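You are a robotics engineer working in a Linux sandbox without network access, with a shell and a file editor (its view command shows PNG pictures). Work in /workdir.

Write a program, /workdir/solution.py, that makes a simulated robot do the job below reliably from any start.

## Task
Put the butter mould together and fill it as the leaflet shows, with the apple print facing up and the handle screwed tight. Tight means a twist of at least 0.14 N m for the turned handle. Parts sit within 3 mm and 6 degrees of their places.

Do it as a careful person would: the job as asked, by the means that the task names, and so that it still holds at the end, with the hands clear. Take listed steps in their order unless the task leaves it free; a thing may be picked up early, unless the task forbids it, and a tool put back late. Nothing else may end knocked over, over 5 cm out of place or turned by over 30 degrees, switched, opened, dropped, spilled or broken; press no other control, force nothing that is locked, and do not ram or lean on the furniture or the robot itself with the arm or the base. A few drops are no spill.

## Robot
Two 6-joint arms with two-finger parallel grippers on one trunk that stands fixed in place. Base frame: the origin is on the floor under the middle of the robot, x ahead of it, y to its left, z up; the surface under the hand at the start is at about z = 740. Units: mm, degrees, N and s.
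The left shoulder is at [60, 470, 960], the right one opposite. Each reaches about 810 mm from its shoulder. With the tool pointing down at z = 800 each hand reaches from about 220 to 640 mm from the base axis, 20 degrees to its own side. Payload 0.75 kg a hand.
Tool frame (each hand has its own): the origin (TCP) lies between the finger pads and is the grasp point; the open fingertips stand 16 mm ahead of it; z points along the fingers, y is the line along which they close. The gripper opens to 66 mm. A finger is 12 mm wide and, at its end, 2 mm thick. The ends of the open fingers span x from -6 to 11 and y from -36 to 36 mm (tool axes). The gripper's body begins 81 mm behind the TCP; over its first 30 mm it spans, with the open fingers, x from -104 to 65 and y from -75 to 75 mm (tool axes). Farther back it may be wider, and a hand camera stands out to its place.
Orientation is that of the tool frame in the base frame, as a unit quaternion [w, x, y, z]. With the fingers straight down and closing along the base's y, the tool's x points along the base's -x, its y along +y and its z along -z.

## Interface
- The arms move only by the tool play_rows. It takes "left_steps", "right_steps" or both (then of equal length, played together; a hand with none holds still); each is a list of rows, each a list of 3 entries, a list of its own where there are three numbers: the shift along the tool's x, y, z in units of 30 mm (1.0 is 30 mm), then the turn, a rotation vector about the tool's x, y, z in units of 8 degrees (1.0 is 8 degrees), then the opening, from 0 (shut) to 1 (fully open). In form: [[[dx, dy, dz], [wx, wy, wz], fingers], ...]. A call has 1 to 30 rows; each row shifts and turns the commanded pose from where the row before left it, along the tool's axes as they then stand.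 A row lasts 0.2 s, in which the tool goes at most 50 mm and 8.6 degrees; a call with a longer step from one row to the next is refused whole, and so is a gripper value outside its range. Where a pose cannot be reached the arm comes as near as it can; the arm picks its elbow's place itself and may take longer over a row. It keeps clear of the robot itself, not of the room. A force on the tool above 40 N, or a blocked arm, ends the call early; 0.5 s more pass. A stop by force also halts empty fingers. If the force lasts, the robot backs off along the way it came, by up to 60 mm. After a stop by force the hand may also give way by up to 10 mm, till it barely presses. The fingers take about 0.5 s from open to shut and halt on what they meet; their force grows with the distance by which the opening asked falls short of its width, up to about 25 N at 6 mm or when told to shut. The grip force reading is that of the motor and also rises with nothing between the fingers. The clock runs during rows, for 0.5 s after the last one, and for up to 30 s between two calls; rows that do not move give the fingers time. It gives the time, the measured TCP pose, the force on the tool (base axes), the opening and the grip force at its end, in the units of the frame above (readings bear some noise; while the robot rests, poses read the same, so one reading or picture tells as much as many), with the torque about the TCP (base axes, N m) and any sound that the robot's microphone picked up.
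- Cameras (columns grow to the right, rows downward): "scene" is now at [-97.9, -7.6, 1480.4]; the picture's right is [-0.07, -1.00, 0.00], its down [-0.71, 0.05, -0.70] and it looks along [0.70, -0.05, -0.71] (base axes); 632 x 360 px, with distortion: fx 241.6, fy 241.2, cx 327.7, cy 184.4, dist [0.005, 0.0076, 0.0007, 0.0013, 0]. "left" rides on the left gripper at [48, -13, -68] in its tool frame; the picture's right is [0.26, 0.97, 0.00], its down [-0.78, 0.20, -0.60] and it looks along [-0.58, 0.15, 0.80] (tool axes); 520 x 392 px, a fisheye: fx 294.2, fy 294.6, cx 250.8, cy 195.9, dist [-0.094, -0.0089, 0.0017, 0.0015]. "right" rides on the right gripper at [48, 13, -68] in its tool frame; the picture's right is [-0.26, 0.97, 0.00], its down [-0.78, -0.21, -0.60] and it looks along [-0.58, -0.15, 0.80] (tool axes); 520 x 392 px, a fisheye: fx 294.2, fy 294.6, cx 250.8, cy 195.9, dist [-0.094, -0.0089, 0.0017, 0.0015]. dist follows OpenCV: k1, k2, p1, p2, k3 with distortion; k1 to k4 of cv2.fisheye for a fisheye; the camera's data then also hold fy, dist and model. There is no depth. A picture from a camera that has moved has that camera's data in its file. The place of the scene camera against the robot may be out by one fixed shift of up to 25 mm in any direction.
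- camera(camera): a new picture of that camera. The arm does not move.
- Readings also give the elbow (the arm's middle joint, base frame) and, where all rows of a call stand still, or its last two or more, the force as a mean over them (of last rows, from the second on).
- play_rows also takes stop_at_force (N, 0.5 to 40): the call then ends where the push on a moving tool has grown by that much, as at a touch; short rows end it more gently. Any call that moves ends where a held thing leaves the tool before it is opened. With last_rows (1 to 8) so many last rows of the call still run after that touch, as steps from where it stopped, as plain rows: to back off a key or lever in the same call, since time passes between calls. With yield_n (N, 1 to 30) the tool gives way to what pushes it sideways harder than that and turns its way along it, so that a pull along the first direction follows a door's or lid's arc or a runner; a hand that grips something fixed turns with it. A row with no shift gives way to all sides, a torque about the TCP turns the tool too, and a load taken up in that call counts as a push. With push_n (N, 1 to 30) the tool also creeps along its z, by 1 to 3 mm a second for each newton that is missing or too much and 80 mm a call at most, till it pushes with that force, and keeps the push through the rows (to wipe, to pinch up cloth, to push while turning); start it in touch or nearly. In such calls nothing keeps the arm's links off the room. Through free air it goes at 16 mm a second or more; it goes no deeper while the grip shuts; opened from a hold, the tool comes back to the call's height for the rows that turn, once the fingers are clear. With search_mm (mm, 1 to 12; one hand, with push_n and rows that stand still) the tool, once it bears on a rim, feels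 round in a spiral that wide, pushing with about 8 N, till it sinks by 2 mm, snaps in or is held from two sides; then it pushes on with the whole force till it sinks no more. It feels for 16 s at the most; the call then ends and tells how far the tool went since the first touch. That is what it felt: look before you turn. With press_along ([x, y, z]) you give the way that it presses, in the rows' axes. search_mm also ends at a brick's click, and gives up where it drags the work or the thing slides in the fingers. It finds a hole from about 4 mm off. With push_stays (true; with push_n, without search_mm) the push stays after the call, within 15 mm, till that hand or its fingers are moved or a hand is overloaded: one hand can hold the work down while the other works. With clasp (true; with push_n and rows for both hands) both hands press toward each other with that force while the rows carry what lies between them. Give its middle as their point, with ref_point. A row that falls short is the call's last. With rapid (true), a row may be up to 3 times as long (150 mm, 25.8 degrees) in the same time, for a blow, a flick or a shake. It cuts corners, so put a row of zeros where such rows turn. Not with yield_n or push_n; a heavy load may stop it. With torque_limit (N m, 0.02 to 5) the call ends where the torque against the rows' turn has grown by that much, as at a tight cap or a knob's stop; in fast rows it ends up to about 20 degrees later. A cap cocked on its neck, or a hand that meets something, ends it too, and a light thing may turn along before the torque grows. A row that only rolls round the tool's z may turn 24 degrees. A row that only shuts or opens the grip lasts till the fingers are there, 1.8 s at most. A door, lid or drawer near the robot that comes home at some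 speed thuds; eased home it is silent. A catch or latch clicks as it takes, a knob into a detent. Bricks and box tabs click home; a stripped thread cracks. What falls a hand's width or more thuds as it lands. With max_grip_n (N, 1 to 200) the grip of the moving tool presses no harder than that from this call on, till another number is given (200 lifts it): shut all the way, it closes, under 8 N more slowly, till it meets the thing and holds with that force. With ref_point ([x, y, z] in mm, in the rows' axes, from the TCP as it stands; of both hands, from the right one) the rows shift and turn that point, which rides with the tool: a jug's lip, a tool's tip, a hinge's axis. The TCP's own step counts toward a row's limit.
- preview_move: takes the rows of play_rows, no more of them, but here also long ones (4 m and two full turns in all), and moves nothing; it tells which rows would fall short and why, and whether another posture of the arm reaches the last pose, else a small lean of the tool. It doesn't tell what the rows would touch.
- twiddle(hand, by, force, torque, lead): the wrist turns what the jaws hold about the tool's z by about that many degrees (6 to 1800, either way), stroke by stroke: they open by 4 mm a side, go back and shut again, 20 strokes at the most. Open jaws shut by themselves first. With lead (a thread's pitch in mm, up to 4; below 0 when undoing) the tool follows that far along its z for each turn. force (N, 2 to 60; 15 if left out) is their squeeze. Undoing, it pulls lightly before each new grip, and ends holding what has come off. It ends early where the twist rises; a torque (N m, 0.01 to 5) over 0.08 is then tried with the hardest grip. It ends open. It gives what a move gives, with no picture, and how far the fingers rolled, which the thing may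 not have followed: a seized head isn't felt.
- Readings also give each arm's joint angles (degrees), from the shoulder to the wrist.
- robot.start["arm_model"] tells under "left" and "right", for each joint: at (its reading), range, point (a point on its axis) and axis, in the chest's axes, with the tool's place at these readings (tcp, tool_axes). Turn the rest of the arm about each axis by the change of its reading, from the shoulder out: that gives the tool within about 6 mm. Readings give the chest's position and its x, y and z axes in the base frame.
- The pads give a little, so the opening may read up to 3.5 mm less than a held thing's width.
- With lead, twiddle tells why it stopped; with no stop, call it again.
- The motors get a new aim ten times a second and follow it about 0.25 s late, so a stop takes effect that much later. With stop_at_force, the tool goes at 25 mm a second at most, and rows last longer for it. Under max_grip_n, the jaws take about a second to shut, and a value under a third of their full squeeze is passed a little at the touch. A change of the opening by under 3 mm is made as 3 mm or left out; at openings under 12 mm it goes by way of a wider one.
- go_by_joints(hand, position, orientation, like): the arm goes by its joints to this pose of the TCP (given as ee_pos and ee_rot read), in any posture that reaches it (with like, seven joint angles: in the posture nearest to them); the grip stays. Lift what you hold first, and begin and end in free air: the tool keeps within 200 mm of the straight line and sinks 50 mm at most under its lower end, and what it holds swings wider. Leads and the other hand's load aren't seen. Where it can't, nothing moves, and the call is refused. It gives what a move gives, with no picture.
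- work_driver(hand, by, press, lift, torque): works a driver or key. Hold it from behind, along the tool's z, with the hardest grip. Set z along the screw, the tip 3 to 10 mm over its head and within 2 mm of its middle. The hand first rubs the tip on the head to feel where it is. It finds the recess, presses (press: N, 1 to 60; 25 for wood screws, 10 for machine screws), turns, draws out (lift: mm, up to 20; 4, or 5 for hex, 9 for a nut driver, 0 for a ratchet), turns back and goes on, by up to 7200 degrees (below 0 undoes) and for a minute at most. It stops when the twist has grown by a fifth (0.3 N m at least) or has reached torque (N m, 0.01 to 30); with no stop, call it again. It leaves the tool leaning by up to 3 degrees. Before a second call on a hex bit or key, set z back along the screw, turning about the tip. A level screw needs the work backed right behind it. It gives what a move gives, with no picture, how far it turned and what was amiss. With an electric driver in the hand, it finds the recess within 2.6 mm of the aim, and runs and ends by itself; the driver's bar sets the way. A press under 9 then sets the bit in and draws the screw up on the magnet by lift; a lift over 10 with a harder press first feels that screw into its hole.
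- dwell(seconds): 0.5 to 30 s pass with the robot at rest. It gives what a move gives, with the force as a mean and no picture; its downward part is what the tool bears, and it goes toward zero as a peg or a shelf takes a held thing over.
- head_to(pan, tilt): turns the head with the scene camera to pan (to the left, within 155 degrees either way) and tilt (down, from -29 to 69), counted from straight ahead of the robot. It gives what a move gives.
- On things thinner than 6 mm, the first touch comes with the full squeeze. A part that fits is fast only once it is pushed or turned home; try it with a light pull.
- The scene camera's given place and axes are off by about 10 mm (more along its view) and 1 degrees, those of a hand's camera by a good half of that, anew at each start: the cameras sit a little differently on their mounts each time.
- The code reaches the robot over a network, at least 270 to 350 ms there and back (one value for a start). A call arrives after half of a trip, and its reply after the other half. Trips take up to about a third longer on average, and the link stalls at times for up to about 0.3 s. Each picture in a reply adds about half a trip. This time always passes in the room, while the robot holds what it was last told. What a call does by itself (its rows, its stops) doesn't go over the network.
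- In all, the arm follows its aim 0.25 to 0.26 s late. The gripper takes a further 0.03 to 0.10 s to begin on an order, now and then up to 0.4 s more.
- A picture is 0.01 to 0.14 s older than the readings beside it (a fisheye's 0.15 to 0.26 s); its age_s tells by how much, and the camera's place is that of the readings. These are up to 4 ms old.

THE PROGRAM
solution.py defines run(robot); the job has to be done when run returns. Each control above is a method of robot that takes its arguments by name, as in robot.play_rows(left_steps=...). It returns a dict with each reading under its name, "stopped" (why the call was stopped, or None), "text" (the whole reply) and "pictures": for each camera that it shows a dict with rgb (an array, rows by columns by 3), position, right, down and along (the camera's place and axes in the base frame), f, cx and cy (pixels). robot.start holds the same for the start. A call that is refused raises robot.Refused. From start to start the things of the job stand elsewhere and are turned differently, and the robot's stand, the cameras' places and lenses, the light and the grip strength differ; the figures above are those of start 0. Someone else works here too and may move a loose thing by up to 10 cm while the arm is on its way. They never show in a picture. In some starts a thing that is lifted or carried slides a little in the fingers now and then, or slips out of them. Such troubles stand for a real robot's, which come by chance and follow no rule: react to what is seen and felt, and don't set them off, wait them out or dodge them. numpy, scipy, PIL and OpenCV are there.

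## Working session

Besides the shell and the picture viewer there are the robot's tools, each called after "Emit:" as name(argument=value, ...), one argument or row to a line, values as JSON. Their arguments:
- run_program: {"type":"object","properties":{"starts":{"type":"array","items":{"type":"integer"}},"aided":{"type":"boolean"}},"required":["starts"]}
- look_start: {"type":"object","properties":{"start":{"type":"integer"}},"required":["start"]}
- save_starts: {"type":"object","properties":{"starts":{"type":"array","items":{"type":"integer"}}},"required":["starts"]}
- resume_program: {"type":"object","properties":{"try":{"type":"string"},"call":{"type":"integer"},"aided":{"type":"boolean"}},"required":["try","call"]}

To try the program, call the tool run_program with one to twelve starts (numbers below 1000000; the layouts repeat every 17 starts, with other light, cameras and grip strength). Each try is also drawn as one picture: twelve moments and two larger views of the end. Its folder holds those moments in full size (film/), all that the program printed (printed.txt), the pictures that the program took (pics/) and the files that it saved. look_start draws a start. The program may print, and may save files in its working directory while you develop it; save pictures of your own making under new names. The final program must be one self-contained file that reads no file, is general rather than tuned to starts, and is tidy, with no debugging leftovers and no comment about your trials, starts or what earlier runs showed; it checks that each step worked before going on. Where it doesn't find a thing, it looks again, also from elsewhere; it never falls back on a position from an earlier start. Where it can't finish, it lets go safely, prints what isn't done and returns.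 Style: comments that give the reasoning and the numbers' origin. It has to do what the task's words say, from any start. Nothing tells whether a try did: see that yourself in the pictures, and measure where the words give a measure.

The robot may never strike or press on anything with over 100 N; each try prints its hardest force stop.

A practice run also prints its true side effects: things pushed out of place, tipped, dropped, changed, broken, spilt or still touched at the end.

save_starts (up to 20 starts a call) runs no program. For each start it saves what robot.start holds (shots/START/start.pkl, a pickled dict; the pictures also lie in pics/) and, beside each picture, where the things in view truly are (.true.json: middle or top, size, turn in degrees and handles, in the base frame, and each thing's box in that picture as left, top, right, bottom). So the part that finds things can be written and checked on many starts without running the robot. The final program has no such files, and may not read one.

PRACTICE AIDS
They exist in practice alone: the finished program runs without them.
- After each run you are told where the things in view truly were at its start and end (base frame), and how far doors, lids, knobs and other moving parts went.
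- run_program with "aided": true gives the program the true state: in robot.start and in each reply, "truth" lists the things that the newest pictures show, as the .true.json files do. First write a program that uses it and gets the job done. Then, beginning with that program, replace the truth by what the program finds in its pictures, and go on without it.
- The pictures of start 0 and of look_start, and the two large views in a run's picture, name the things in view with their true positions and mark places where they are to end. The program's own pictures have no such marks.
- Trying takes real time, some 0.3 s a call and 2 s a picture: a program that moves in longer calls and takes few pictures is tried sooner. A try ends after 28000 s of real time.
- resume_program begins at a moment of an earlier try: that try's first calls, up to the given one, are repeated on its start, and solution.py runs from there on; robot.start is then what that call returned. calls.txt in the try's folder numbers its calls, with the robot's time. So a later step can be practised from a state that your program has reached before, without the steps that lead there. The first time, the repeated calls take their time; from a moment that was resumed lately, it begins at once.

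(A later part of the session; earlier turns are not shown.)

```bash
cd /workdir; cat src/e_find.py
```

```text
# ------------------------------------------------------------ finding things

CELL = 4.0
GRID = np.stack(np.meshgrid(np.arange(160, 860, CELL), np.arange(-640, 640, CELL), indexing="ij"), -1)
ON_TABLE = np.array([1.0, 1.0, 0.02, 0.02, 0.02, 1.0])  # scales an uncertainty for a thing that stands level

LYING = shift(z=16.7) @ turn(y=-90) @ shift(z=-21)  # the handle on its side
COUNTS = {"base": 1, "side": 2, "end": 2, "butter": 1, "print": 1, "press": 1, "clamp": 2, "handle": 1}
RACK_SLOTS = {"side": ("long rack", [turn(z=a) @ shift(y=-28.2, z=8) for a in (0, 180)]),
              "end": ("short rack", [turn(z=a) @ shift(x=-26.3, z=8) for a in (90, 270)])}
# How far a part may be off its place in what holds it.
PLAY = {"long rack": [3, 0.6, 0.1, 0.5, 0.05, 0.4], "short rack": [0.5, 2, 0.1, 0.05, 0.5, 0.7], "base": [0.4] * 6}
# The leans at which a board comes to rest: against either rail of a rack's slot, or outward in the base's.
LEANS = {"long rack": (0, 13, -13), "short rack": (0, 13, -13), "base": (0, 9)}


def guises(kind, count):
    """The ways in which up to so many parts of a kind may be met. Each is a group: a list of (kind, pose in the group)."""
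    groups = [[(kind, LYING)]] if kind == "handle" else []
    if kind in RACK_SLOTS:
        name, slots = RACK_SLOTS[kind]
        groups += [[(name, np.eye(4))] + [(kind, T) for T in slots[:n]] for n in range(count, 0, -1)]
    return groups + [[(kind, np.eye(4))]]


def stances(body):
    """The ways in which a part may be stood on the table: upright; a tumbled one, on its way there, on any face."""
    turns = [turn(x, y) for x, y in ((90, 0), (-90, 0), (0, 90), (0, -90), (180, 0)) if body.tumbled()]
    others = [shift(z=-apply(R, body.shape.points)[:, 2].min()) @ R @ shift(*-body.shape.middle * [1, 1, 0]) for R in turns]
    return [np.eye(4)] + ([LYING] if body.kind == "handle" else others)


def cells(P):
    """The grid cells under points, as an index."""
    i = np.clip(np.round((P[..., :2] - GRID[0, 0]) / CELL).astype(int), 0, np.array(GRID.shape[:2]) - 1)
    return i[..., 0], i[..., 1]


def votes(world, pictures, colour, height):
    """For each grid cell at a height: how many pictures show the colour there, and how many show table."""
    points, yes, no = np.dstack([GRID, np.full(GRID.shape[:2], TABLE + height)]), 0.0, 0.0
    for picture in pictures:
        P = apply(inv(world.camera_of(picture).pose()), points)
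        uv = picture.project(P)
        clear = picture.clear(uv) & (P[..., 2] > 0.4 * np.linalg.norm(P, axis=-1))
        yes = yes + clear * picture.sample(picture.maps[colour], uv)
        no = no + clear * picture.sample(picture.maps["table"], uv)
    return yes, no


def proposals(world, pictures, members, allowed, count):
    """Level poses at which a block of the group's size is filled with its colour and has table all round."""
    solids = [(SHAPES[kind], T) for kind, T in (members[1:] if "rack" in members[0][0] else members[:1])]
    corners = np.vstack([apply(T, (s.boxes if len(s.boxes) else s.blocks).reshape(-1, 3)) for s, T in solids])
    centre = (corners.min(0) + corners.max(0)) / 2 * [1, 1, 0]
    size = corners.max(0) - centre
    # The block looks the same from several sides; the group may not.
    lopsided = np.abs(sum(T[:2, 3] for _, T in members)).max() > 10
    spins = range(0, 360, 45) if members[0][1] is LYING else (0, 180) if lopsided else (0, 90) if abs(size[0] - size[1]) < 5 else (0,)
    # Seen from the robot, a low cut shows where the block begins and a high one where it ends.
    low, high = {"clamp": (0.6, 0.9), "handle": (0.35, 0.7)}.get(members[0][0], (0.25, 0.92))
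    cuts = [votes(world, pictures, solids[-1][0].colour, share * size[2]) for share in (low, high)]
    yes, no = np.minimum(cuts[0][0], cuts[1][0]), np.maximum(cuts[0][1], cuts[1][1])
    filled, empty = world.top * yes / (yes + 3 * no + 0.2), no / (no + 0.2)
    reach = int(np.hypot(*size[:2]) / CELL) + 5
    window = np.dstack(np.meshgrid(*[np.arange(-reach, reach + 1) * CELL] * 2, indexing="ij"))
    yaws, score = np.arange(0, 180, 6.0), []
    for yaw in yaws:
        d = (np.abs(window @ turn(z=yaw)[:2, :2]) - size[:2]).max(-1)
        inside, ring = 1.0 * (d < 0), 1.0 * ((d > 3) & (d < 14))
        score.append(sum(cv2.filter2D(image, -1, kernel / kernel.sum(), borderType=cv2.BORDER_CONSTANT)
                         for image, kernel in ((filled, inside), (empty, ring))) - 1)
    score, found = np.where(allowed, score, -1), []
    for _ in range(count):
        i, a, b = np.unravel_index(score.argmax(), score.shape)
        if score[i, a, b] > 0.05:
            found.append([flat(*GRID[a, b], yaws[i] + spin) @ shift(*-centre) for spin in spins])
        alike = np.abs(wrap(2 * (yaws - yaws[i]))) < (50 if reach > 12 else 360)
        score[alike, max(a - 5, 0):a + 6, max(b - 5, 0):b + 6] = -1
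    return found


class Surroundings:
    """The known things round a place, as maps with cells of 1 mm, and the nearest pictures of it."""

    SIZE = 500

    def __init__(self, world, pictures, place):
        self.corner, self.heights = place[:2] - self.SIZE / 2, np.full((self.SIZE,) * 2, TABLE, np.float32)
        for body in world.bodies:
            for block in body.shape.blocks:
                P = apply(body.pose(), list(itertools.product(*block.T)))
                hull = cv2.convexHull(np.int32(P[:, :2] - self.corner)[:, ::-1].copy())
                self.heights = np.maximum(self.heights, cv2.fillConvexPoly(np.zeros_like(self.heights), hull, P[:, 2].max()))
        nearest = sorted(pictures, key=lambda p: np.linalg.norm(world.camera_of(p).pose()[:3, 3] - place))[:4]
        self.views = [(p, T, world.unexplained(p), self.shadow(T[:3, 3])) for p in nearest for T in [world.camera_of(p).pose()]]

    def shadow(self, eye):
        """The height under which each cell is hidden from an eye."""
        heights, (x, y) = self.heights.copy(), eye[:2] - self.corner
        for k in np.linspace(1.02, 2, 70):
            cast = cv2.warpAffine(self.heights, np.array([[k, 0, (1 - k) * y], [0, k, (1 - k) * x]]), heights.shape, flags=cv2.INTER_NEAREST)
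            heights = np.maximum(heights, eye[2] + k * (cast - eye[2]))
        return heights

    def under(self, heights, P):
        i = np.clip(P[..., :2] - self.corner, 0, self.SIZE - 1).astype(int)
        return heights[i[..., 0], i[..., 1]]

    def resting(self, shape, R, places):
        """Where the middle of a shape comes to rest when it is let down over each place, turned by each R."""
        P = np.float32(shape.skin[shape.distance(shape.skin) > -2.5] - shape.middle) @ np.float32(R).transpose(0, 2, 1)
        return np.c_[places[:, :2], (self.under(self.heights, P[..., :2] + places[:, None, :2]) - P[..., 2]).max(1) + 2]

    def resemblance(self, shape, R, middles, blur):
        """A quick measure of how well a shape fits the pictures at each of many poses."""
        length = np.cumsum(np.linalg.norm(shape.along, axis=1) * shape.convex)
        i = np.searchsorted(length, np.linspace(1, length[-1], 72))
        offset, along, face_a, face_b = (np.float32(v[i]) @ np.float32(R).transpose(0, 2, 1) for v in
                                         (shape.points - shape.middle, unit(shape.along), shape.face_a, shape.face_b))
        P, score = offset + np.float32(middles)[:, None], 0.0
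        for picture, camera, unexplained, shadow in self.views:
            view = P - np.float32(camera[:3, 3])
            sees_a, sees_b = (view * face_a).sum(-1) < 0, (view * face_b).sum(-1) < 0
            uv, ahead, inside = (picture.project(Q @ np.float32(camera[:3, :3])) for Q in (view, view + along, view - 0.3 * offset))
            normal = unit((ahead - uv)[..., ::-1] * [1, -1])
            outward = np.sign((normal * (uv - inside)).sum(-1)) * (sees_a != sees_b)
            colour, shade = ((picture.sample(picture.slope(name, blur), uv) * normal).sum(-1) for name in (shape.colour, "shade"))
            edges = np.clip(-colour * outward, -0.3, 0.8) + 0.6 * shape.inner * 2 * np.tanh(2 * np.abs(shade))
            fill = (picture.sample(picture.maps[shape.colour], inside) - 0.85) * picture.clear(inside)
            visible = (sees_a | sees_b) & (P[..., 2] > self.under(shadow, P) - 3)
            score = score + ((edges * picture.sample(unexplained, uv) + fill * picture.clear(uv) / 2) * visible).mean(1)
        return score / len(self.views)


def tumbles(world, pictures, kind, T):
    """Poses in which a part that fell from about T may lie, on or against the known things.

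    Many random poses are let tip until they rest; the likeliest are then varied, each by itself.
    """
    def varied(R, sigma):
        return Rotation.from_rotvec(random.normal(size=(len(R), 3)) * sigma, degrees=True).as_matrix() @ R

    shape, random, start, found = SHAPES[kind], world.random, apply(T, SHAPES[kind].middle), []
    around = Surroundings(world, pictures, start)
    # Poses to draw from, each with its scatter in shift and in turn: as the part fell, rolled over, or in line with the mould.
    draws = [(T, 20, [5, 5, 20]), (T, 20, [5, 5, 20]), (T, 40, [5, 5, 25]), (T, 30, 100), (T, 30, 100), (T, 55, 100)]
    draws += [(b.pose(), [12, 1.5, 0], [40, 40, 2]) for b in world.bodies if b.kind == "base" and np.linalg.norm(b.middle() - start) < 200]
    for U, scatter, spin in draws:
        R = U[:3, :3] @ varied(np.tile(np.eye(3), (4000, 1, 1)), spin)
        middles = around.resting(shape, R, apply(U, shape.middle + random.normal(size=(len(R), 3)) * scatter))
        for sigma in np.geomspace(25, 2, 14):
            other = varied(R, [sigma, sigma, 0])
            there = around.resting(shape, other, middles)
            lower = there[:, 2] < middles[:, 2]
            R[lower], middles[lower] = other[lower], there[lower]
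        best = np.argsort(-around.resemblance(shape, R, middles, 4))[:20]
        found.append((R[best], middles[best]))
    R, middles = map(np.concatenate, zip(*found))
    for size in np.geomspace(5, 0.7, 12):
        sigma = size * (np.arange(24 * len(R)) % 24 > 0)[:, None]  # the first of each 24 stays as it is
        R = varied(R.repeat(24, 0), sigma)
        middles = around.resting(shape, R, middles.repeat(24, 0) + random.normal(size=(len(R), 3)) * sigma)
        score = around.resemblance(shape, R, middles, 4 if size > 3 else 2 if size > 1.2 else 1)
        best = score.reshape(-1, 24).argmax(1) + np.arange(0, len(R), 24)
        R, middles, score = R[best], middles[best], score[best]
    for _ in range(5):
        k = score.argmax()
        note("tumble", kind, score[k], middles[k], unstep(pose(R[k]))[3:])
        poses = [pose(R[k], middles[k]) @ shift(*-shape.middle)]
        if kind in ("print", "press", "butter"):  # these look the same either way up, but for the boards' marks
            poses.append(poses[0] @ shift(z=shape.boxes[0, :, 2].sum()) @ turn(x=180))
        if score[k] > 0.05:
            yield sorted(poses, key=lambda U: -U[2, 2])[:1 if kind == "butter" else 2]
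        score[(np.linalg.norm(middles - middles[k], axis=1) < 5) & (np.abs((R * R[k]).sum(1)).min(1) > 0.99)] = -1


def map_table(world, pictures):
    """Notes where the table is bare or bears known things. Beyond that, as at the leaflet that
    leans at the back, anything is taken to rise at 60 degrees."""
    bare = cv2.morphologyEx((votes(world, pictures, "table", 0)[1] > 0.7).astype(np.uint8), cv2.MORPH_OPEN, np.ones((3, 3)))
    if world.top.all():
        _, labels, stats, _ = cv2.connectedComponentsWithStats(cv2.morphologyEx(bare, cv2.MORPH_OPEN, np.ones((9, 9))))
        largest = (labels == 1 + stats[1:, cv2.CC_STAT_AREA].argmax()).astype(np.uint8)
        world.top = cv2.fillConvexPoly(np.zeros_like(bare), cv2.convexHull(cv2.findNonZero(largest)), 1) > 0
    level = np.dstack([GRID, np.full(GRID.shape[:2], TABLE + 10)])
    known = np.any([b.shape.distance(apply(inv(b.pose()), level)) < 25 for b in world.bodies], 0)
    world.free |= world.top & ((bare > 0) | known)
    unknown = (~world.free & ~known & (GRID[..., 0] > 450)).astype(np.uint8)
    world.relief = np.minimum(1.7 * CELL * cv2.distanceTransform(unknown, cv2.DIST_L2, 3), 200)


def marks_agree(world, pictures, body):
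    """Whether a board shows the marks that it should. The print board has two holes, and an apple on its upper
    face; the pressing board has its screw there."""
    (_, _, bottom), (_, _, top) = body.shape.boxes[0]
    middle = [(x, y, z) for x in (-2, 0, 2) for y in (-2, 0, 2) for z in np.linspace(0, body.shape.high[2] - top, 8)]
    spots, verdicts = (middle, [(-38.8, 0, 0), (38.8, 0, 0)], [(x, y, 0) for x in (-38.8, 38.8) for y in (12, -12)]), []
    for picture in pictures:
        T = inv(world.camera_of(picture).pose()) @ body.pose()
        eye = inv(T)[:3, 3]
        uv = [picture.project(apply(T @ (shift(z=top) if eye[2] > 0 else shift(z=bottom) @ turn(x=180)), P)) for P in spots]
        if picture.fisheye and picture.clear(np.vstack(uv)).all() and np.linalg.norm(eye) < min(480, 4 * abs(eye[2])):
            mark, holes, plain = (picture.sample(picture.maps["shade"], u[None])[0] for u in uv)
            # The marks differ from the plain wood by 0.9 and more, its grain by 0.3 at most. A shadow may lie
            # across the board, so each hole is judged by the wood beside it.
            verdicts.append(((plain.reshape(2, 2).mean(1) - holes).min() > 0.55) == (body.kind == "print")
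                            and (np.abs(mark - np.median(plain)).max() > 0.7) == (eye[2] > 0))
    return 2 * sum(verdicts) >= max(len(verdicts), body.tumbled())


def suppose_group(world, members, T):
    """Puts the members into the world, standing on the table at about T."""
    kind, local = members[0]
    first = Body(world, kind, None, T @ local, np.zeros(6))
    # The butter may lie on its slate, or half on it.
    sigma = {"butter": [4, 4, 4, 4, 4, 5], "handle": ON_TABLE * [4, 4, 1, 1, 1, 15]}.get(kind, ON_TABLE * [4, 4, 1, 1, 1, 5])
    first.loosen(sigma if T[2, 3] == TABLE else [2] * 6, axes=T)
    return [first] + [Body(world, kind, first, local, PLAY[first.kind]) for kind, local in members[1:]]


def credit(world, pictures, bodies):
    """Fits supposed bodies to the pictures. Returns how well they fit (0 to 1)."""
    far = {p: np.linalg.norm(world.camera_of(p).pose()[:3, 3] - bodies[0].middle()) for p in pictures}
    fits, rack_fits, kind = [], [0.0], bodies[0].kind
    for picture in sorted(pictures, key=far.get):
        shares = [world.see(picture, body, 0.6) for body in bodies[::-1]]
        fits += [(share, 1 / far[picture]) for share, body in zip(shares, bodies[::-1])
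                 if share is not None and "rack" not in body.kind]
        rack_fits += [shares[-1] or 0.0]
        if len(fits) >= 6 or (len(fits) >= 3 and not any(share for share, _ in fits)):
            break
    P = np.vstack([apply(b.pose(), b.shape.skin) for b in bodies])
    others = [b for b in world.bodies if b not in bodies and b is not bodies[0].parent]
    if not fits or any(b.shape.distance(apply(inv(b.pose()), P)).min() < -1.5 for b in others):
        return 0.0
    shares, weights = np.array(fits).T
    score = (shares * weights).sum() / (weights.sum() + 0.25 * weights.mean())  # one picture alone proves less
    if kind in ("print", "press") and not marks_agree(world, pictures, bodies[0]):
        score *= 0.5
    return score * (0.5 if "rack" in kind and max(rack_fits) < 0.6 else 1)


def find(world, pictures, members, near=None, radius=150.0):
    """Adds the best-fitting instance of a group to the world and returns its bodies, or None."""
    allowed = world.top & (near is None or np.linalg.norm(GRID - near[:2], axis=-1) < radius)
    kind = members[0][0]
    for body in world.bodies:
        if {kind, body.kind} != {"butter", "slate"}:
            level = np.dstack([GRID, np.full(GRID.shape[:2], min(body.middle()[2], TABLE + 30))])
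            allowed &= body.shape.distance(apply(inv(body.pose()), level)) > 10
    before, best = world.save(), (0.55, None, None)
    fallen = tumbles(world, pictures, kind, world.lost[kind]) if kind in world.lost and members[0][1] is not LYING else ()
    for poses in itertools.chain(proposals(world, pictures, members, allowed, 6), fallen):
        for T in poses:
            bodies = suppose_group(world, members, T)
            score = credit(world, pictures, bodies)
            if score > best[0]:
                best = score, bodies, world.save()
            world.restore(before)
        if best[0] > 0.8:
            break
    if best[1]:
        world.restore(best[2])
    note("find", [k for k, _ in members], best[1] and best[0], best[1] and best[1][0].middle())
    return best[1]


def find_in(world, pictures, kind, holder, local, lean=0):
    """Adds a part to the world if the pictures show it at a given place in a rack or in the mould."""
    before = world.save()
    body = Body(world, kind, holder, local, np.add(PLAY[holder.kind], [1, 1, 0.5, 1, 1, 1]))
    body.set_lean(lean)
    score = credit(world, pictures, [body])
    note("find in", kind, holder.kind, score)
    if score < 0.65:
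        world.restore(before)
    return score >= 0.65
```

```bash
cd /workdir; cat src/f_arm.py src/g_plan.py | head -c 29000
```

```text
# -------------------------------------------------------------------- motion

def read_pose(reply, side):
    w, x, y, z = reply[side + "_ee_rot"]
    return pose(Rotation.from_quat([x, y, z, w]).as_matrix(), reply[side + "_ee_pos"])


def between(A, B, n):
    """n poses on the straight way from A to B, the last one B."""
    turning = unstep(inv(A) @ B)[3:]
    return np.array([pose((A @ turn(*turning * t))[:3, :3], A[:3, 3] + t * (B - A)[:3, 3]) for t in np.arange(1, n + 1) / n])


class Arm(Linkage):
    """Drives one arm to true poses.

    Friction lets each joint rest anywhere within a band round its command, which is up to 10 mm at
    the tool. A shake of the command half as wide again as that band hardly moves the arm but takes it
    to the band's middle, to about 0.7 mm. What then still lacks (sag, load) is learnt and added.
    """

    # Half the band of each joint, measured by moving it to and fro: the hand 300 mm out from the shoulder, and 520 mm.
    BAND_NEAR, BAND_FAR = np.array([[0.16, 0.6, 0.48, 0.24, 0.3, 0.26], [0.16, 0.95, 0.48, 0.24, 0.3, 0.26]])
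    SAG_FAR = np.array([0.0, -0.7, 0.0, 0.0, 0.0, 0.0])  # what the command has to add against the arm's weight
    MOST_BIAS = np.array([1.2, 2.5, 2.8, 2.3, 2.3, 2.0])  # the most that load and friction call for in free air
    PHASE = np.array([1, 0, 2, 3, 0, 1])  # in rows, four to a shake; chosen so that the joints do not add up

    def __init__(self, world, robot, side):
        self.robot, self.command = robot, read_pose(robot.start, side)
        super().__init__(world, side, solve_joints(side, self.command))
        self.opening, self.width = 66.0, robot.start[side + "_gripper_width"]
        self.gains = white_balance(robot.start["pictures"][side]["rgb"])
        self.bias, self.lessons = np.zeros(6), 0  # lessons: how often the bias was corrected at this place
        self.adrift = False  # whether the robot's command is known only roughly
        self.parked, self.held, self.grip = False, None, None

    @staticmethod
    def stretch(q):
        """How far out the hand is at joint readings: 0 for near, 1 for far."""
        out = UPPER_ARM * np.sin(np.radians(q[..., 1] + ELBOW_KINK)) + FOREARM * np.sin(np.radians(q[..., 1] + q[..., 2]))
        return ramp(out, 300, 520)

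    def friction(self, path):
        """The band and the sag at each of a path's joint readings."""
        far = self.stretch(path)[:, None]
        return self.BAND_NEAR + far * (self.BAND_FAR - self.BAND_NEAR), far * self.SAG_FAR

    def pose(self):
        return self.tool.pose()

    def call(self, control, **options):
        """Runs one of the robot's controls. Returns why it ended early, if it did."""
        reply = getattr(self.robot, control)(**options)
        for arm in self.world.arms:
            arm.moved_to(solve_joints(arm.side, read_pose(reply, arm.side)))
            arm.width = reply[arm.side + "_gripper_width"]
        self.reply = reply
        why = reply["stopped"] or next((key for key in reply if "out of reach" in key), None)
        if why or "push_n" in options:
            self.command, self.adrift = read_pose(reply, self.side), "the commanded pose is now the measured" not in str(why)
        return why

    def play(self, commands, pace=1.0, **options):
        """Plays a list of commanded poses as rows."""
        rows, poses = [], []
        for target in commands:
            v = unstep(inv(self.command) @ target)
            n = int(max(np.linalg.norm(v[:3]) / 48, np.linalg.norm(v[3:]) / 8.4) / pace) + 1  # a row's limits
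            for T in between(self.command, target, n):
                v, self.command = unstep(inv(self.command) @ T), T
                rows.append([(v[:3] / 30).tolist(), (v[3:] / 8).tolist(), self.opening / 66])
                poses.append(T)
        for i in range(0, len(rows), 30):
            why = self.call("play_rows", **{self.side + "_steps": rows[i:i + 30]}, **options)
            stop = re.match(r"stopped in row (\d+).*force on the tool passed", why or "")
            if stop and pace > 0.1:
                # Far out, friction and load alone can read as 40 N; going on slowly cures that.
                note("FORCE", why[:18], self.side, self.q)
                return self.play(poses[i + int(stop[1]) - 1:], 0.12 if pace == 1 else 0.06, **options)
            if why:
                raise Trouble(why)

    def follow(self, path, push):
        """Commands a path of joint readings; push is what each row adds against friction, in bands."""
        band, sag = self.friction(path)
        self.play([chain(self.side, q)[0] for q in np.clip(path + push * band + sag + self.bias, JOINT_LOW - 4, JOINT_HIGH + 0.3)])

    def sweep(self, corners, pace):
        """Goes through joint readings at an even pace (mm a row), easing in and out, since jerks read as forces."""
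        corners = [self.q, *corners]
        fine = np.vstack([[self.q]] + [np.linspace(a, b, 13)[1:] for a, b in zip(corners, corners[1:])])
        tips = np.array([chain(self.side, q)[0][:3, 3] for q in fine])
        rows = np.maximum(np.linalg.norm(np.diff(tips, axis=0), axis=1) / pace,
                          (np.abs(np.diff(fine, axis=0)) / [4, 4, 4, 6, 6, 7]).max(1))
        rows = np.r_[0, np.cumsum(rows + 1e-9)]
        n = int(rows[-1]) + 3
        ease = np.minimum(np.minimum(np.arange(1, n + 1), np.arange(n, 0, -1)), 2.5)
        path = np.array([np.interp(np.cumsum(ease) / ease.sum() * rows[-1], rows, c) for c in fine.T]).T
        path[1:-1] = (path[:-2] + 2 * path[1:-1] + path[2:]) / 4
        self.follow(path, np.clip(np.diff(path, axis=0, prepend=[self.q]) * 5, -1, 1))
        self.lessons = 0

    def travel(self, goal):
        """Goes to joint readings by a clear way."""
        self.sweep(route(self, goal), 10.0 if self.laden() else 16.0 if self.held else 30.0)

    def laden(self):
        return self.held is not None and self.held.kind == "base"

    def line(self, T, pace=4.0, start=None):
        """Goes straight to a true pose, so many mm a row, under a shake that dies away there. Returns what the joints lack."""
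        start = self.pose() if start is None else start
        v = unstep(inv(start) @ T)
        poses = between(start, T, int(max(np.linalg.norm(v[:3]) / pace, np.linalg.norm(v[3:]) / (0.5 * pace))) + 2)
        path = self.joints_for(np.array([*poses, *[T] * 12]))
        if joint_room(path).min() < min(joint_room(self.q), 0) - 0.1:
            raise Trouble(f"the {self.side} arm cannot reach")
        k, width = np.arange(len(path))[:, None], 0.5 if self.laden() else 1.55
        self.follow(path, width * np.minimum((len(path) - 1 - k) / 14, 1) * np.cos((k + self.PHASE) * np.pi / 2))
        return path[-1] - self.q

    def settle(self, T, within=1.5, tries=4):
        """Goes straight to a pose in free air and corrects until it is that near (twice as much in height)."""
        place, bias = np.inf, None
        for _ in range(tries):
            lack, self.lessons = self.line(T), self.lessons + 1
            error = np.linalg.norm((self.pose() - T)[:3, 3] * [1, 1, 0.5])
            if error > 5 and np.linalg.norm(self.pose()[:3, 3] - place) < 2:
                self.bias = bias  # the hand did not follow the correction: it touches something, and more would only press
                break
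            # A small lack is mostly the shake's own scatter, so it is averaged; a large one is taken nearly whole.
            place, bias, share = self.pose()[:3, 3], self.bias, 0.85 if error > 2.5 else max(0.85 / self.lessons, 0.35)
            self.bias = np.clip(bias + share * np.clip(lack, -2.5, 2.5), -self.MOST_BIAS, self.MOST_BIAS)
            if self.adrift:
                self.command = chain(self.side, self.q + self.friction(self.q[None])[1][0])[0]
                self.bias, self.lessons, self.adrift = np.zeros(6), 0, False
            if error < within:
                break

    def rise(self, height):
        """Goes straight up; at the end of the arm's reach, up and back."""
        T = shift(z=height) @ self.pose()
        if joint_room(self.joints_for(between(self.pose(), T, 5))).min() > -0.05:
            self.settle(T, 4.0, 2)
        else:
            self.sweep([within_reach(self, T, 0)], 6.0)

    def feel_in(self, force, width):
        """Presses down and feels round in a spiral until the held part sinks into its place."""
        why = self.call("play_rows", **{self.side + "_steps": [[[0, 0, 0], [0, 0, 0], self.opening / 66]] * 5},
                        push_n=force, search_mm=width, press_along=(-self.command[2, :3]).tolist())
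        note("feel", why and why[28:70], self.reply.get(f"the {self.side} tool went since the first touch"))
        self.anchor()

    def anchor(self):
        """After a push the robot's command is not known; a stop at the lightest touch sets it to the measured pose."""
        if self.adrift:
            why = self.call("play_rows", **{self.side + "_steps": [[(-self.command[2, :3] / 30).tolist(), [0, 0, 0], self.opening / 66]] * 6},
                            stop_at_force=0.5)
            note("anchor", why and why[:50], self.adrift)
            if not why:
                self.command = read_pose(self.reply, self.side)

    def roll(self, angle, pace, **options):
        """Turns the hand about its own axis, so many degrees a row. Returns why it ended early, if it did."""
        rows = int(abs(angle) / pace) + 1
        for n in [30] * (rows // 30) + [rows % 30] * (rows % 30 > 0):
            self.command = self.command @ turn(z=angle * n / rows)
            why = self.call("play_rows", **{self.side + "_steps": [[[0, 0, 0], [0, 0, angle / rows / 8], self.opening / 66]] * n}, **options)
            if why:
                return why

    def twist(self):
        """The torque with which the held thing resists a roll (N m)."""
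        return -np.dot(self.reply[self.side + "_wrist_torque"], read_pose(self.reply, self.side)[:3, 2])

    def set_opening(self, width, **options):
        self.opening = float(np.clip(width, 0, 66))
        self.play([self.command] * 3, **options)

    def picture(self, mask=True):
        picture = Picture(self.robot.camera(camera=self.side)["pictures"][self.side], self.gains, self)
        if mask:
            self.world.mask_robot(picture)
        return picture


# ------------------------------------------------------------------ planning

@functools.lru_cache(maxsize=64)
def hand_points(width):
    """Points over the hand in tool axes, and the room that each needs: none at the tips, more farther back."""
    fingers = [np.linspace(c[i], c[i + 1], n).reshape(-1, 3) for c in Fingers(width).corners for i, n in ((0, 9), (1, 4))]
    body = [(x, y, z) for x in np.linspace(-104, 65, 9) for y in np.linspace(-75, 75, 8) for z in (-81, -130)
            if z == -81 or x in (-104, 65) or abs(y) == 75]
    camera = [(x, y, z) for x, z in ((45, -66), (66, -54), (78, -73)) for y in (-35, -12, 12, 35)]
    P = np.vstack([*fingers, body, camera])
    return P, np.minimum(0.06 * np.linalg.norm(P[:, ::2] - [3.5, 16], axis=1), 6.0)


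PALM = np.array([(x, s * y, z) for x, y, z in ((-104, 75, -81), (65, 75, -81), (66, 35, -54), (78, 35, -73)) for s in (1, -1)])
HAND = Shape("dark", [(-104, 78, -78, 78, -230, -54), (-25, 22, -65, 65, -54, 16)])  # a hand as an obstacle to the other


def clearance(world, P, ignore=()):
    """How far each point is from the table, from what stands on it, and from the robot's trunk and shoulders."""
    x, y, z = np.moveaxis(P, -1, 0)
    room = np.min([z - TABLE - world.relief[cells(P)], np.maximum(x - 175, z - 832), np.hypot(x - 60, abs(y) - 470) - 115], 0)
    for body in world.bodies:
        if body not in ignore:
            near = np.linalg.norm(P - body.middle(), axis=-1) < body.shape.radius + np.minimum(room, 40)
            room[near] = np.minimum(room[near], body.shape.distance(apply(inv(body.pose()), P[near])))
    return room


def gaps(body, poses, others, free=True):
    """Seen from above, how far the body and its riders keep from the others, and within a map's free cells, at each of the poses."""
    free = np.full(GRID.shape[:2], free, np.uint8)
    for other in others:
        if not other.rides_on(body):
            cv2.fillConvexPoly(free, cv2.convexHull(np.int32(cells(apply(other.pose(), other.shape.points))[::-1]).T.copy()), 0)
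    room = CELL * cv2.distanceTransform(free, cv2.DIST_L2, 3).clip(0, 50)
    P = np.vstack([apply(inv(body.pose()) @ b.pose(), np.vstack([b.shape.points[::3], b.shape.skin[::3]])) for b in body.group()])
    return room[cells(P @ poses[:, :3, :3].transpose(0, 2, 1) + poses[:, None, :3, 3])].min(1)


def leaning(x, y, z, azimuth, lean):
    """The tool pose whose fingertips reach down to a point, leaning toward an azimuth with the camera underneath."""
    return shift(x, y, z + 5 * abs(np.sin(np.radians(lean)))) @ turn(z=azimuth) @ turn(y=-lean) @ DOWN @ shift(-3.5, 0, -16)


class Grip:
    """One way to pinch a part: the tool's pose in the part's axes before the fingers shut, and after.

    bend is the elbow's angle under which the part's weight begins to read as an overload; slack is the
    room between the open fingers and the part.
    """

    def __init__(self, before, after, width, cost, depth=14, skew=0, bend=0, slack=16):
        self.before, self.after, self.width, self.cost = before, after, width, cost
        self.depth, self.skew, self.bend, self.slack = depth, skew, bend, slack

    def gape(self, body):
        """The opening with which to come down."""
        return self.width and min(self.width + self.slack + 0.8 * abs(self.skew) + 2.2 * abs(body.lean), 66.0)


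def pinches(top, depth, azimuth, width, offsets=(0,), skews=(0,), cost=0.0, roll=0, bend=0, centre=(0, 0), stance=np.eye(4)):
    """Grips that go so deep under the top and close across the azimuth, for a part in the given stance.
    The offsets from the centre count away from the hand's camera; the first is the best.

    The pads stay flat on the part however the hand leans about the closing line, and leaning outward
    adds up to 120 mm of reach. A part may also be met askew or rolled: it turns as the fingers shut.
    """
    grips = []
    for offset, way, lean, skew in itertools.product(offsets, (azimuth, azimuth + 180), range(-30, 51, 5), skews):
        place = inv(stance) @ shift(*centre, top - depth) @ turn(z=way) @ shift(offset)
        G = leaning(0.5 * depth * np.tan(np.radians(lean)), 0, 0, 0, lean)
        price = cost + abs(offset - offsets[0]) / 30 + (lean / 35) ** 2 + abs(skew) / 25 + 0.5 * bool(skew)
        grips.append(Grip(place @ turn(z=skew) @ turn(x=roll) @ G, place @ G, width, price, depth, skew, bend))
    return grips


def pinches_round(xs, top, depth, width, cost):
    """Grips from all sides, for pegs; without a width, the shut fingers are set on the places."""
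    return [g for x in xs for azimuth in range(0, 180, 15) for g in pinches(top, depth, azimuth, width, cost=cost, centre=(x, 0))]


def pinches_lying(a, b, cost):
    """Grips on the lying handle, squarely between two points (z, radius) on opposite sides of its outline."""
    pairs = [apply(LYING, [(0, s * a[1], a[0]), (0, -s * b[1], b[0])])[:, :2] for s in (1, -1)[:1 + bool(a[1])]]
    return [g for A, B in pairs for g in pinches(LYING[2, 3] + 7, 14, heading(A - B) + 90, np.linalg.norm(A - B),
                                                 cost=cost, centre=(A + B) / 2, stance=LYING)]


def pinches_flat(azimuth, width, *centres):
    """Grips on a clamp that lies on either face."""
    return [g for way in (0, 180) for centre in centres for g in
            pinches(10, 7.5, azimuth, width, skews=(0, -20, 20), cost=0.5, centre=centre, stance=shift(z=5) @ turn(y=90) @ turn(z=way))]


def horn_grips():
    """Grips on the horn beside a side's notch: the only hold on a side that lies flat. At 45 degrees they also stand it up."""
    poses = [shift(x, 0, 74) @ turn(z=face) @ shift(-1) @ turn(y=angle) @ turn(z=way) @ DOWN @ shift(-3.5, 0, -16)
             for x in (-84.1, 84.1) for face in (90, 270) for angle in (42, 45, 48) for way in (0, 180)]
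    return [Grip(G, G, 8.2, 2.0, 8, slack=5.5) for G in poses]


def knob_grips(pitches):
    """Grips across the handle's knob, at these angles between the hand and the handle's axis."""
    poses = [shift(z=29.5) @ turn(y=pitch) @ turn(z=way) @ DOWN @ shift(-3, 0, -6) for pitch in pitches for way in (0, 180)]
    return [Grip(G, G, 33.4, 0.0) for G in poses]


def turning_grips(kind):
    """Grips from all round a fallen part, with which it can be stood on its end, and from there on its foot.
    The butter is held near its middle, since it would swing in so light a grip; a clamp at one of its legs."""
    low, high = SHAPES[kind].boxes[:, 0].min(0), SHAPES[kind].boxes[:, 1].max(0)
    size, grips = high - low, []
    length = np.eye(3)[size.argmax()]
    aside, beyond = {"butter": (12, 10), "clamp": (45, 2.5)}.get(kind, (size.max() / 2 - 20, 2.5))
    for axis, end, angle, way in itertools.product(np.nonzero(size < 58)[0], (1, -1), range(-105, 106, 15), (0, 180)):
        y, z = np.eye(3)[axis], -end * length
        G = pose(np.c_[np.cross(y, z), y, z], (low + high) / 2 - aside * z) @ turn(y=angle) @ turn(z=way) @ shift(-3.5, 0, beyond - 16)
        grips.append(Grip(G, G, size[axis], 0.5, 8, bend=45 * (kind == "butter")))
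    return grips


SCREWING_GRIPS = [Grip(G, G, 33.4, 0.0) for way in range(0, 360, 15) for G in [shift(z=29.5) @ turn(z=way) @ DOWN]]
# Grips that carry a part. The base is taken by the ridge between its slots. Sides and clamps are
# taken off their middle, so that the camera has a groove or an end in view and can tell if they slide.
GRIPS = {
    "base": pinches(23.5, 7.5, 0, 58, (0, -20, 20), bend=70),
    "print": pinches(12, 9.5, 0, 57, (0, -20, 20, -35, 35))
    + [g for roll in (-4, 4) for g in pinches(12, 8.5, 0, 57, (0, -20, 20, -35, 35), cost=1.5, roll=roll)],
    "side": pinches(76, 28, 0, 12, (-24, -36, -14), (0, -12, 12)),
    "end": pinches(66, 22, 90, 10, (0, -10)) + pinches(66, 14, 90, 10, (0, -10), (0, -15, 15), 0.5),
    # Met askew in so shallow a grip, a clamp can tip over; it is better brought nearer first.
    "clamp": pinches(37, 10.5, 90, 10, (-16, -31)) + pinches(37, 10.5, 90, 10, (-16, -31), (-15, 15, -30, 30, -45, 45), 3.5),
    "butter": pinches(44, 18, 0, 54, (0, -12, 12), bend=45) + pinches(44, 13, 0, 54, (0, -22, 22, -32, 32), cost=2.0),
    "press": pinches(16, 11.5, 0, 56.5, (0, -20, 20)) + pinches_round([0], 30, 11, 7.5, 1.5),
    "handle": knob_grips(np.arange(40, 141, 2.5)) + pinches_lying((42, 0), (0, 0), 0.5),
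}
TURNING_GRIPS = {**{kind: turning_grips(kind) for kind in GRIPS if kind != "handle"}, "handle": knob_grips([45, 47.5, 50, 52.5])}
TURNING_GRIPS["side"] += horn_grips()
TURNING_GRIPS["clamp"] += pinches_flat(90, 18.2, (27.3, 0))
# Grips that only have to take a part to another place on the table; there a clamp can be held deep.
MOVING_GRIPS = {**GRIPS, "clamp": [g for depth in (22, 18, 14) for g in
                                   pinches(37, depth, 90, 10, (-16, -31, 0, 16), (0, -15, 15, -30, 30, -45, 45), (22 - depth) / 8)]}
# Holds that are good enough for sliding a thing along the table. The print board can be hooked by a hole.
SLIDING_GRIPS = {
    **GRIPS,
    "base": pinches(23.5, 7.5, 0, 58, (0, -20, 20, -60, 60, -78, 78)) + pinches_round([-39, 39], 33, 7, 7.5, 2.5),
    "print": GRIPS["print"] + pinches_round([-39, 39], 12.8, 0, 0, 1.3),
    "end": GRIPS["end"] + pinches(66, 14, 90, 10, (0, -10), (-25, 25), 0.5),
    "clamp": MOVING_GRIPS["clamp"] + pinches_flat(90, 18.2, (27.3, -25), (27.3, 0), (27.3, 25)) + pinches_flat(0, 9.6, (7, -47.4), (7, 47.4)),
    "handle": GRIPS["handle"] + pinches_lying((36.9, 16.7), (22.4, 16.7), 1.0) + pinches_lying((36.9, 16.7), (0, 12.8), 1.5),
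}
APPROACH = 45.0  # a grip or a seat is come to from this far above


def reach_cost(arm, T, rise=APPROACH, bend=0):
    """The cost of working at and above each tool pose: it rises toward the joints' limits and is infinite at them,
    or where the hand would meet the table. With the elbow under 40 degrees, less than 15 mm of reach is to spare."""
    q, above = arm.joints_for(T), arm.joints_for(shift(z=max(rise, APPROACH)) @ T)
    room, strain = np.minimum(joint_room(q), joint_room(above)), np.maximum(max(bend, 40) - np.minimum(q, above)[..., 2], 0)
    lowest = (T[..., 2, :3] @ PALM.T).min(-1) + T[..., 2, 3]
    return np.where((room > 0.08) & (lowest > TABLE + 5), 2 * (1 - np.minimum(room, 1)) ** 2 + (strain / 7) ** 1.5, np.inf)


@contextlib.contextmanager
def supposing(body, T):
    """Plan as though the body, and all that rides on it, stood at T."""
    local = body.local
    body.set_pose(T)
    yield
    body.local = local


def crowding(world, tool, opening, ignore=()):
    """The cost of the hand's being near things at a tool pose and on the way down to it."""
    P, need = hand_points(opening)
    P = apply(tool, P)
    room = (clearance(world, np.array([P, P + [0, 0, APPROACH / 2]]), ignore) - need).min(0)
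    return np.inf if room.min() < 0 else 0.7 * ramp(room[need > 3].min(), 8, 0)


def best_transfer(world, body, grips, goals, goal_cost=0.0, rise=APPROACH):
    """The cheapest (cost, arm, grip, goal's number) that takes the body from where it is to one of the goals."""
    start, goals, bend = body.upright(), np.reshape(goals, (-1, 4, 4)), grips[0].bend
    before, after, cost = (np.array([getattr(g, name) for g in grips]) for name in ("before", "after", "cost"))
    costs = np.full((2, len(goals), len(grips)), np.inf)
    for arm, table in zip(world.arms, costs):
        here = cost + reach_cost(arm, start @ before, APPROACH, bend)
        able = np.isfinite(here)
        table[:, able] = here[able] + reach_cost(arm, goals[:, None] @ after[able], rise, bend) + np.reshape(goal_cost, (-1, 1))
    best, crowd, tries = (np.inf, None, None, None), {}, 1500
    for a, k, i in zip(*np.unravel_index(np.argsort(costs, axis=None), costs.shape)):
        if costs[a, k, i] >= best[0] or not tries:
            break
        if i not in crowd:
            crowd[i] = crowding(world, start @ before[i], grips[i].gape(body))
        if costs[a, k, i] + crowd[i] < best[0]:
            tries -= 1
            with supposing(body, goals[k]):
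                total = costs[a, k, i] + crowd[i] + crowding(world, goals[k] @ after[i], grips[i].width and grips[i].width + 5)
            if total < best[0]:
                best = total, world.arms[a], grips[i], k
    return best


def onward_cost(arms, grips, starts, goals, rise=APPROACH):
    """For each of the starts, the cost of the best transfer to one of the goals, by reach alone."""
    before, after, cost = (np.array([getattr(g, name) for g in grips]) for name in ("before", "after", "cost"))
    best = np.full(len(starts), np.inf)
    for arm in arms:
        there = cost + reach_cost(arm, goals[:, None] @ after, rise, grips[0].bend).min(0)
        for i in np.argsort(there)[:min(np.isfinite(there).sum(), 150)]:
            best = np.minimum(best, there[i] + reach_cost(arm, starts @ before[i], APPROACH, grips[0].bend))
    return best


def within_reach(arm, T, back):
    """The joints for pose T, drawn back toward the shoulder by so much (to no nearer than 420 mm), and
    as much more as it takes."""
    inward = (SHOULDER[arm.side] - T[:3, 3]) * [1, 1, 0]
    back = np.clip(np.linalg.norm(inward) - 420, 0, back)
    q = arm.joints_for(np.array([shift(*unit(inward) * d) @ T for d in np.arange(back, back + 200, 8)]))
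    return q[np.argmax(joint_room(q) > 0.05)]


def route(arm, goal):
    """Joint corners of the lowest way to the goal's joints on which the hand and its load keep clear."""
    def room(points):
        return np.minimum(clearance(arm.world, points, load), HAND.distance(apply(inv(arm.other.pose()), points))) - need

    P, need = hand_points(max(arm.opening, arm.width))
    load = arm.tool.group()
    for body in load:
        P = np.vstack([P, apply(inv(arm.pose()) @ body.pose(), body.shape.points[::2])])
    need, ends, best = np.pad(need, (0, len(P) - len(need))), (arm.pose(), arm.pose_at(goal)), (-np.inf, None)
    for back, rise in itertools.product((0, 130), (0, 25, 50, 80, 110, 150, 190)):
        lifts = [max(min(U[2, 3] for U in ends) + rise - T[2, 3], 0) for T in ends]
        corners = [within_reach(arm, shift(z=lift) @ T, back) for T, lift in zip(ends, lifts) if lift > 5 or back] + [goal]
        path = np.vstack([np.linspace(a, b, int(np.abs(b - a).max() / 2) + 2)[1:] for a, b in zip([arm.q, *corners], corners)])
        cloud = np.array([apply(arm.pose_at(q), P) for q in path])
        # Each point keeps 18 mm, except that it may come and go from wherever it begins and ends.
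        allowed = [room(apply(T, P)) - 3 + 0.25 * np.linalg.norm(cloud - apply(T, P), axis=-1) for T in ends]
        spare = (room(cloud) - np.minimum(np.minimum(*allowed), 18)).min()
        if spare >= 0:
            return corners
        best = max(best, (spare, corners), key=lambda option: option[0])
    if best[0] < -10:
        raise Trouble(f"no clear way for the {arm.side} arm")
    return best[1]


def viewpoint(arm, point, distance, swing=0):
    """Joints that put a point in the free upper half of the camera's picture, the hand swung by about so much."""
    azimuth = heading(point - SHOULDER[arm.side]) + swing
    direction = unit(np.array([-0.38, -0.008 * arm.camera.local[1, 3], 0.92]))
    options = np.array(list(itertools.product(range(-90, 91, 15), range(-20, 31, 10), range(0, 151, 30))))
    T = np.array([shift(*point) @ turn(z=azimuth + a) @ turn(y=-10 - b) @ DOWN
                  @ shift(*-arm.camera.local[:3, 3] - (distance + c) * direction) for a, b, c in options])
    cost = reach_cost(arm, T) + ((options / [40, 25, 60]) ** 2).sum(1) + ramp(arm.joints_for(T)[:, 2], 125, 150) * 3
    for i in np.argsort(cost)[:np.isfinite(cost).sum()]:
        if clearance(arm.world, apply(T[i], hand_points(arm.width)[0])).min() > 35:
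            return arm.joints_for(T[i])
    raise Trouble(f"the {arm.side} hand finds no place to look from")
```

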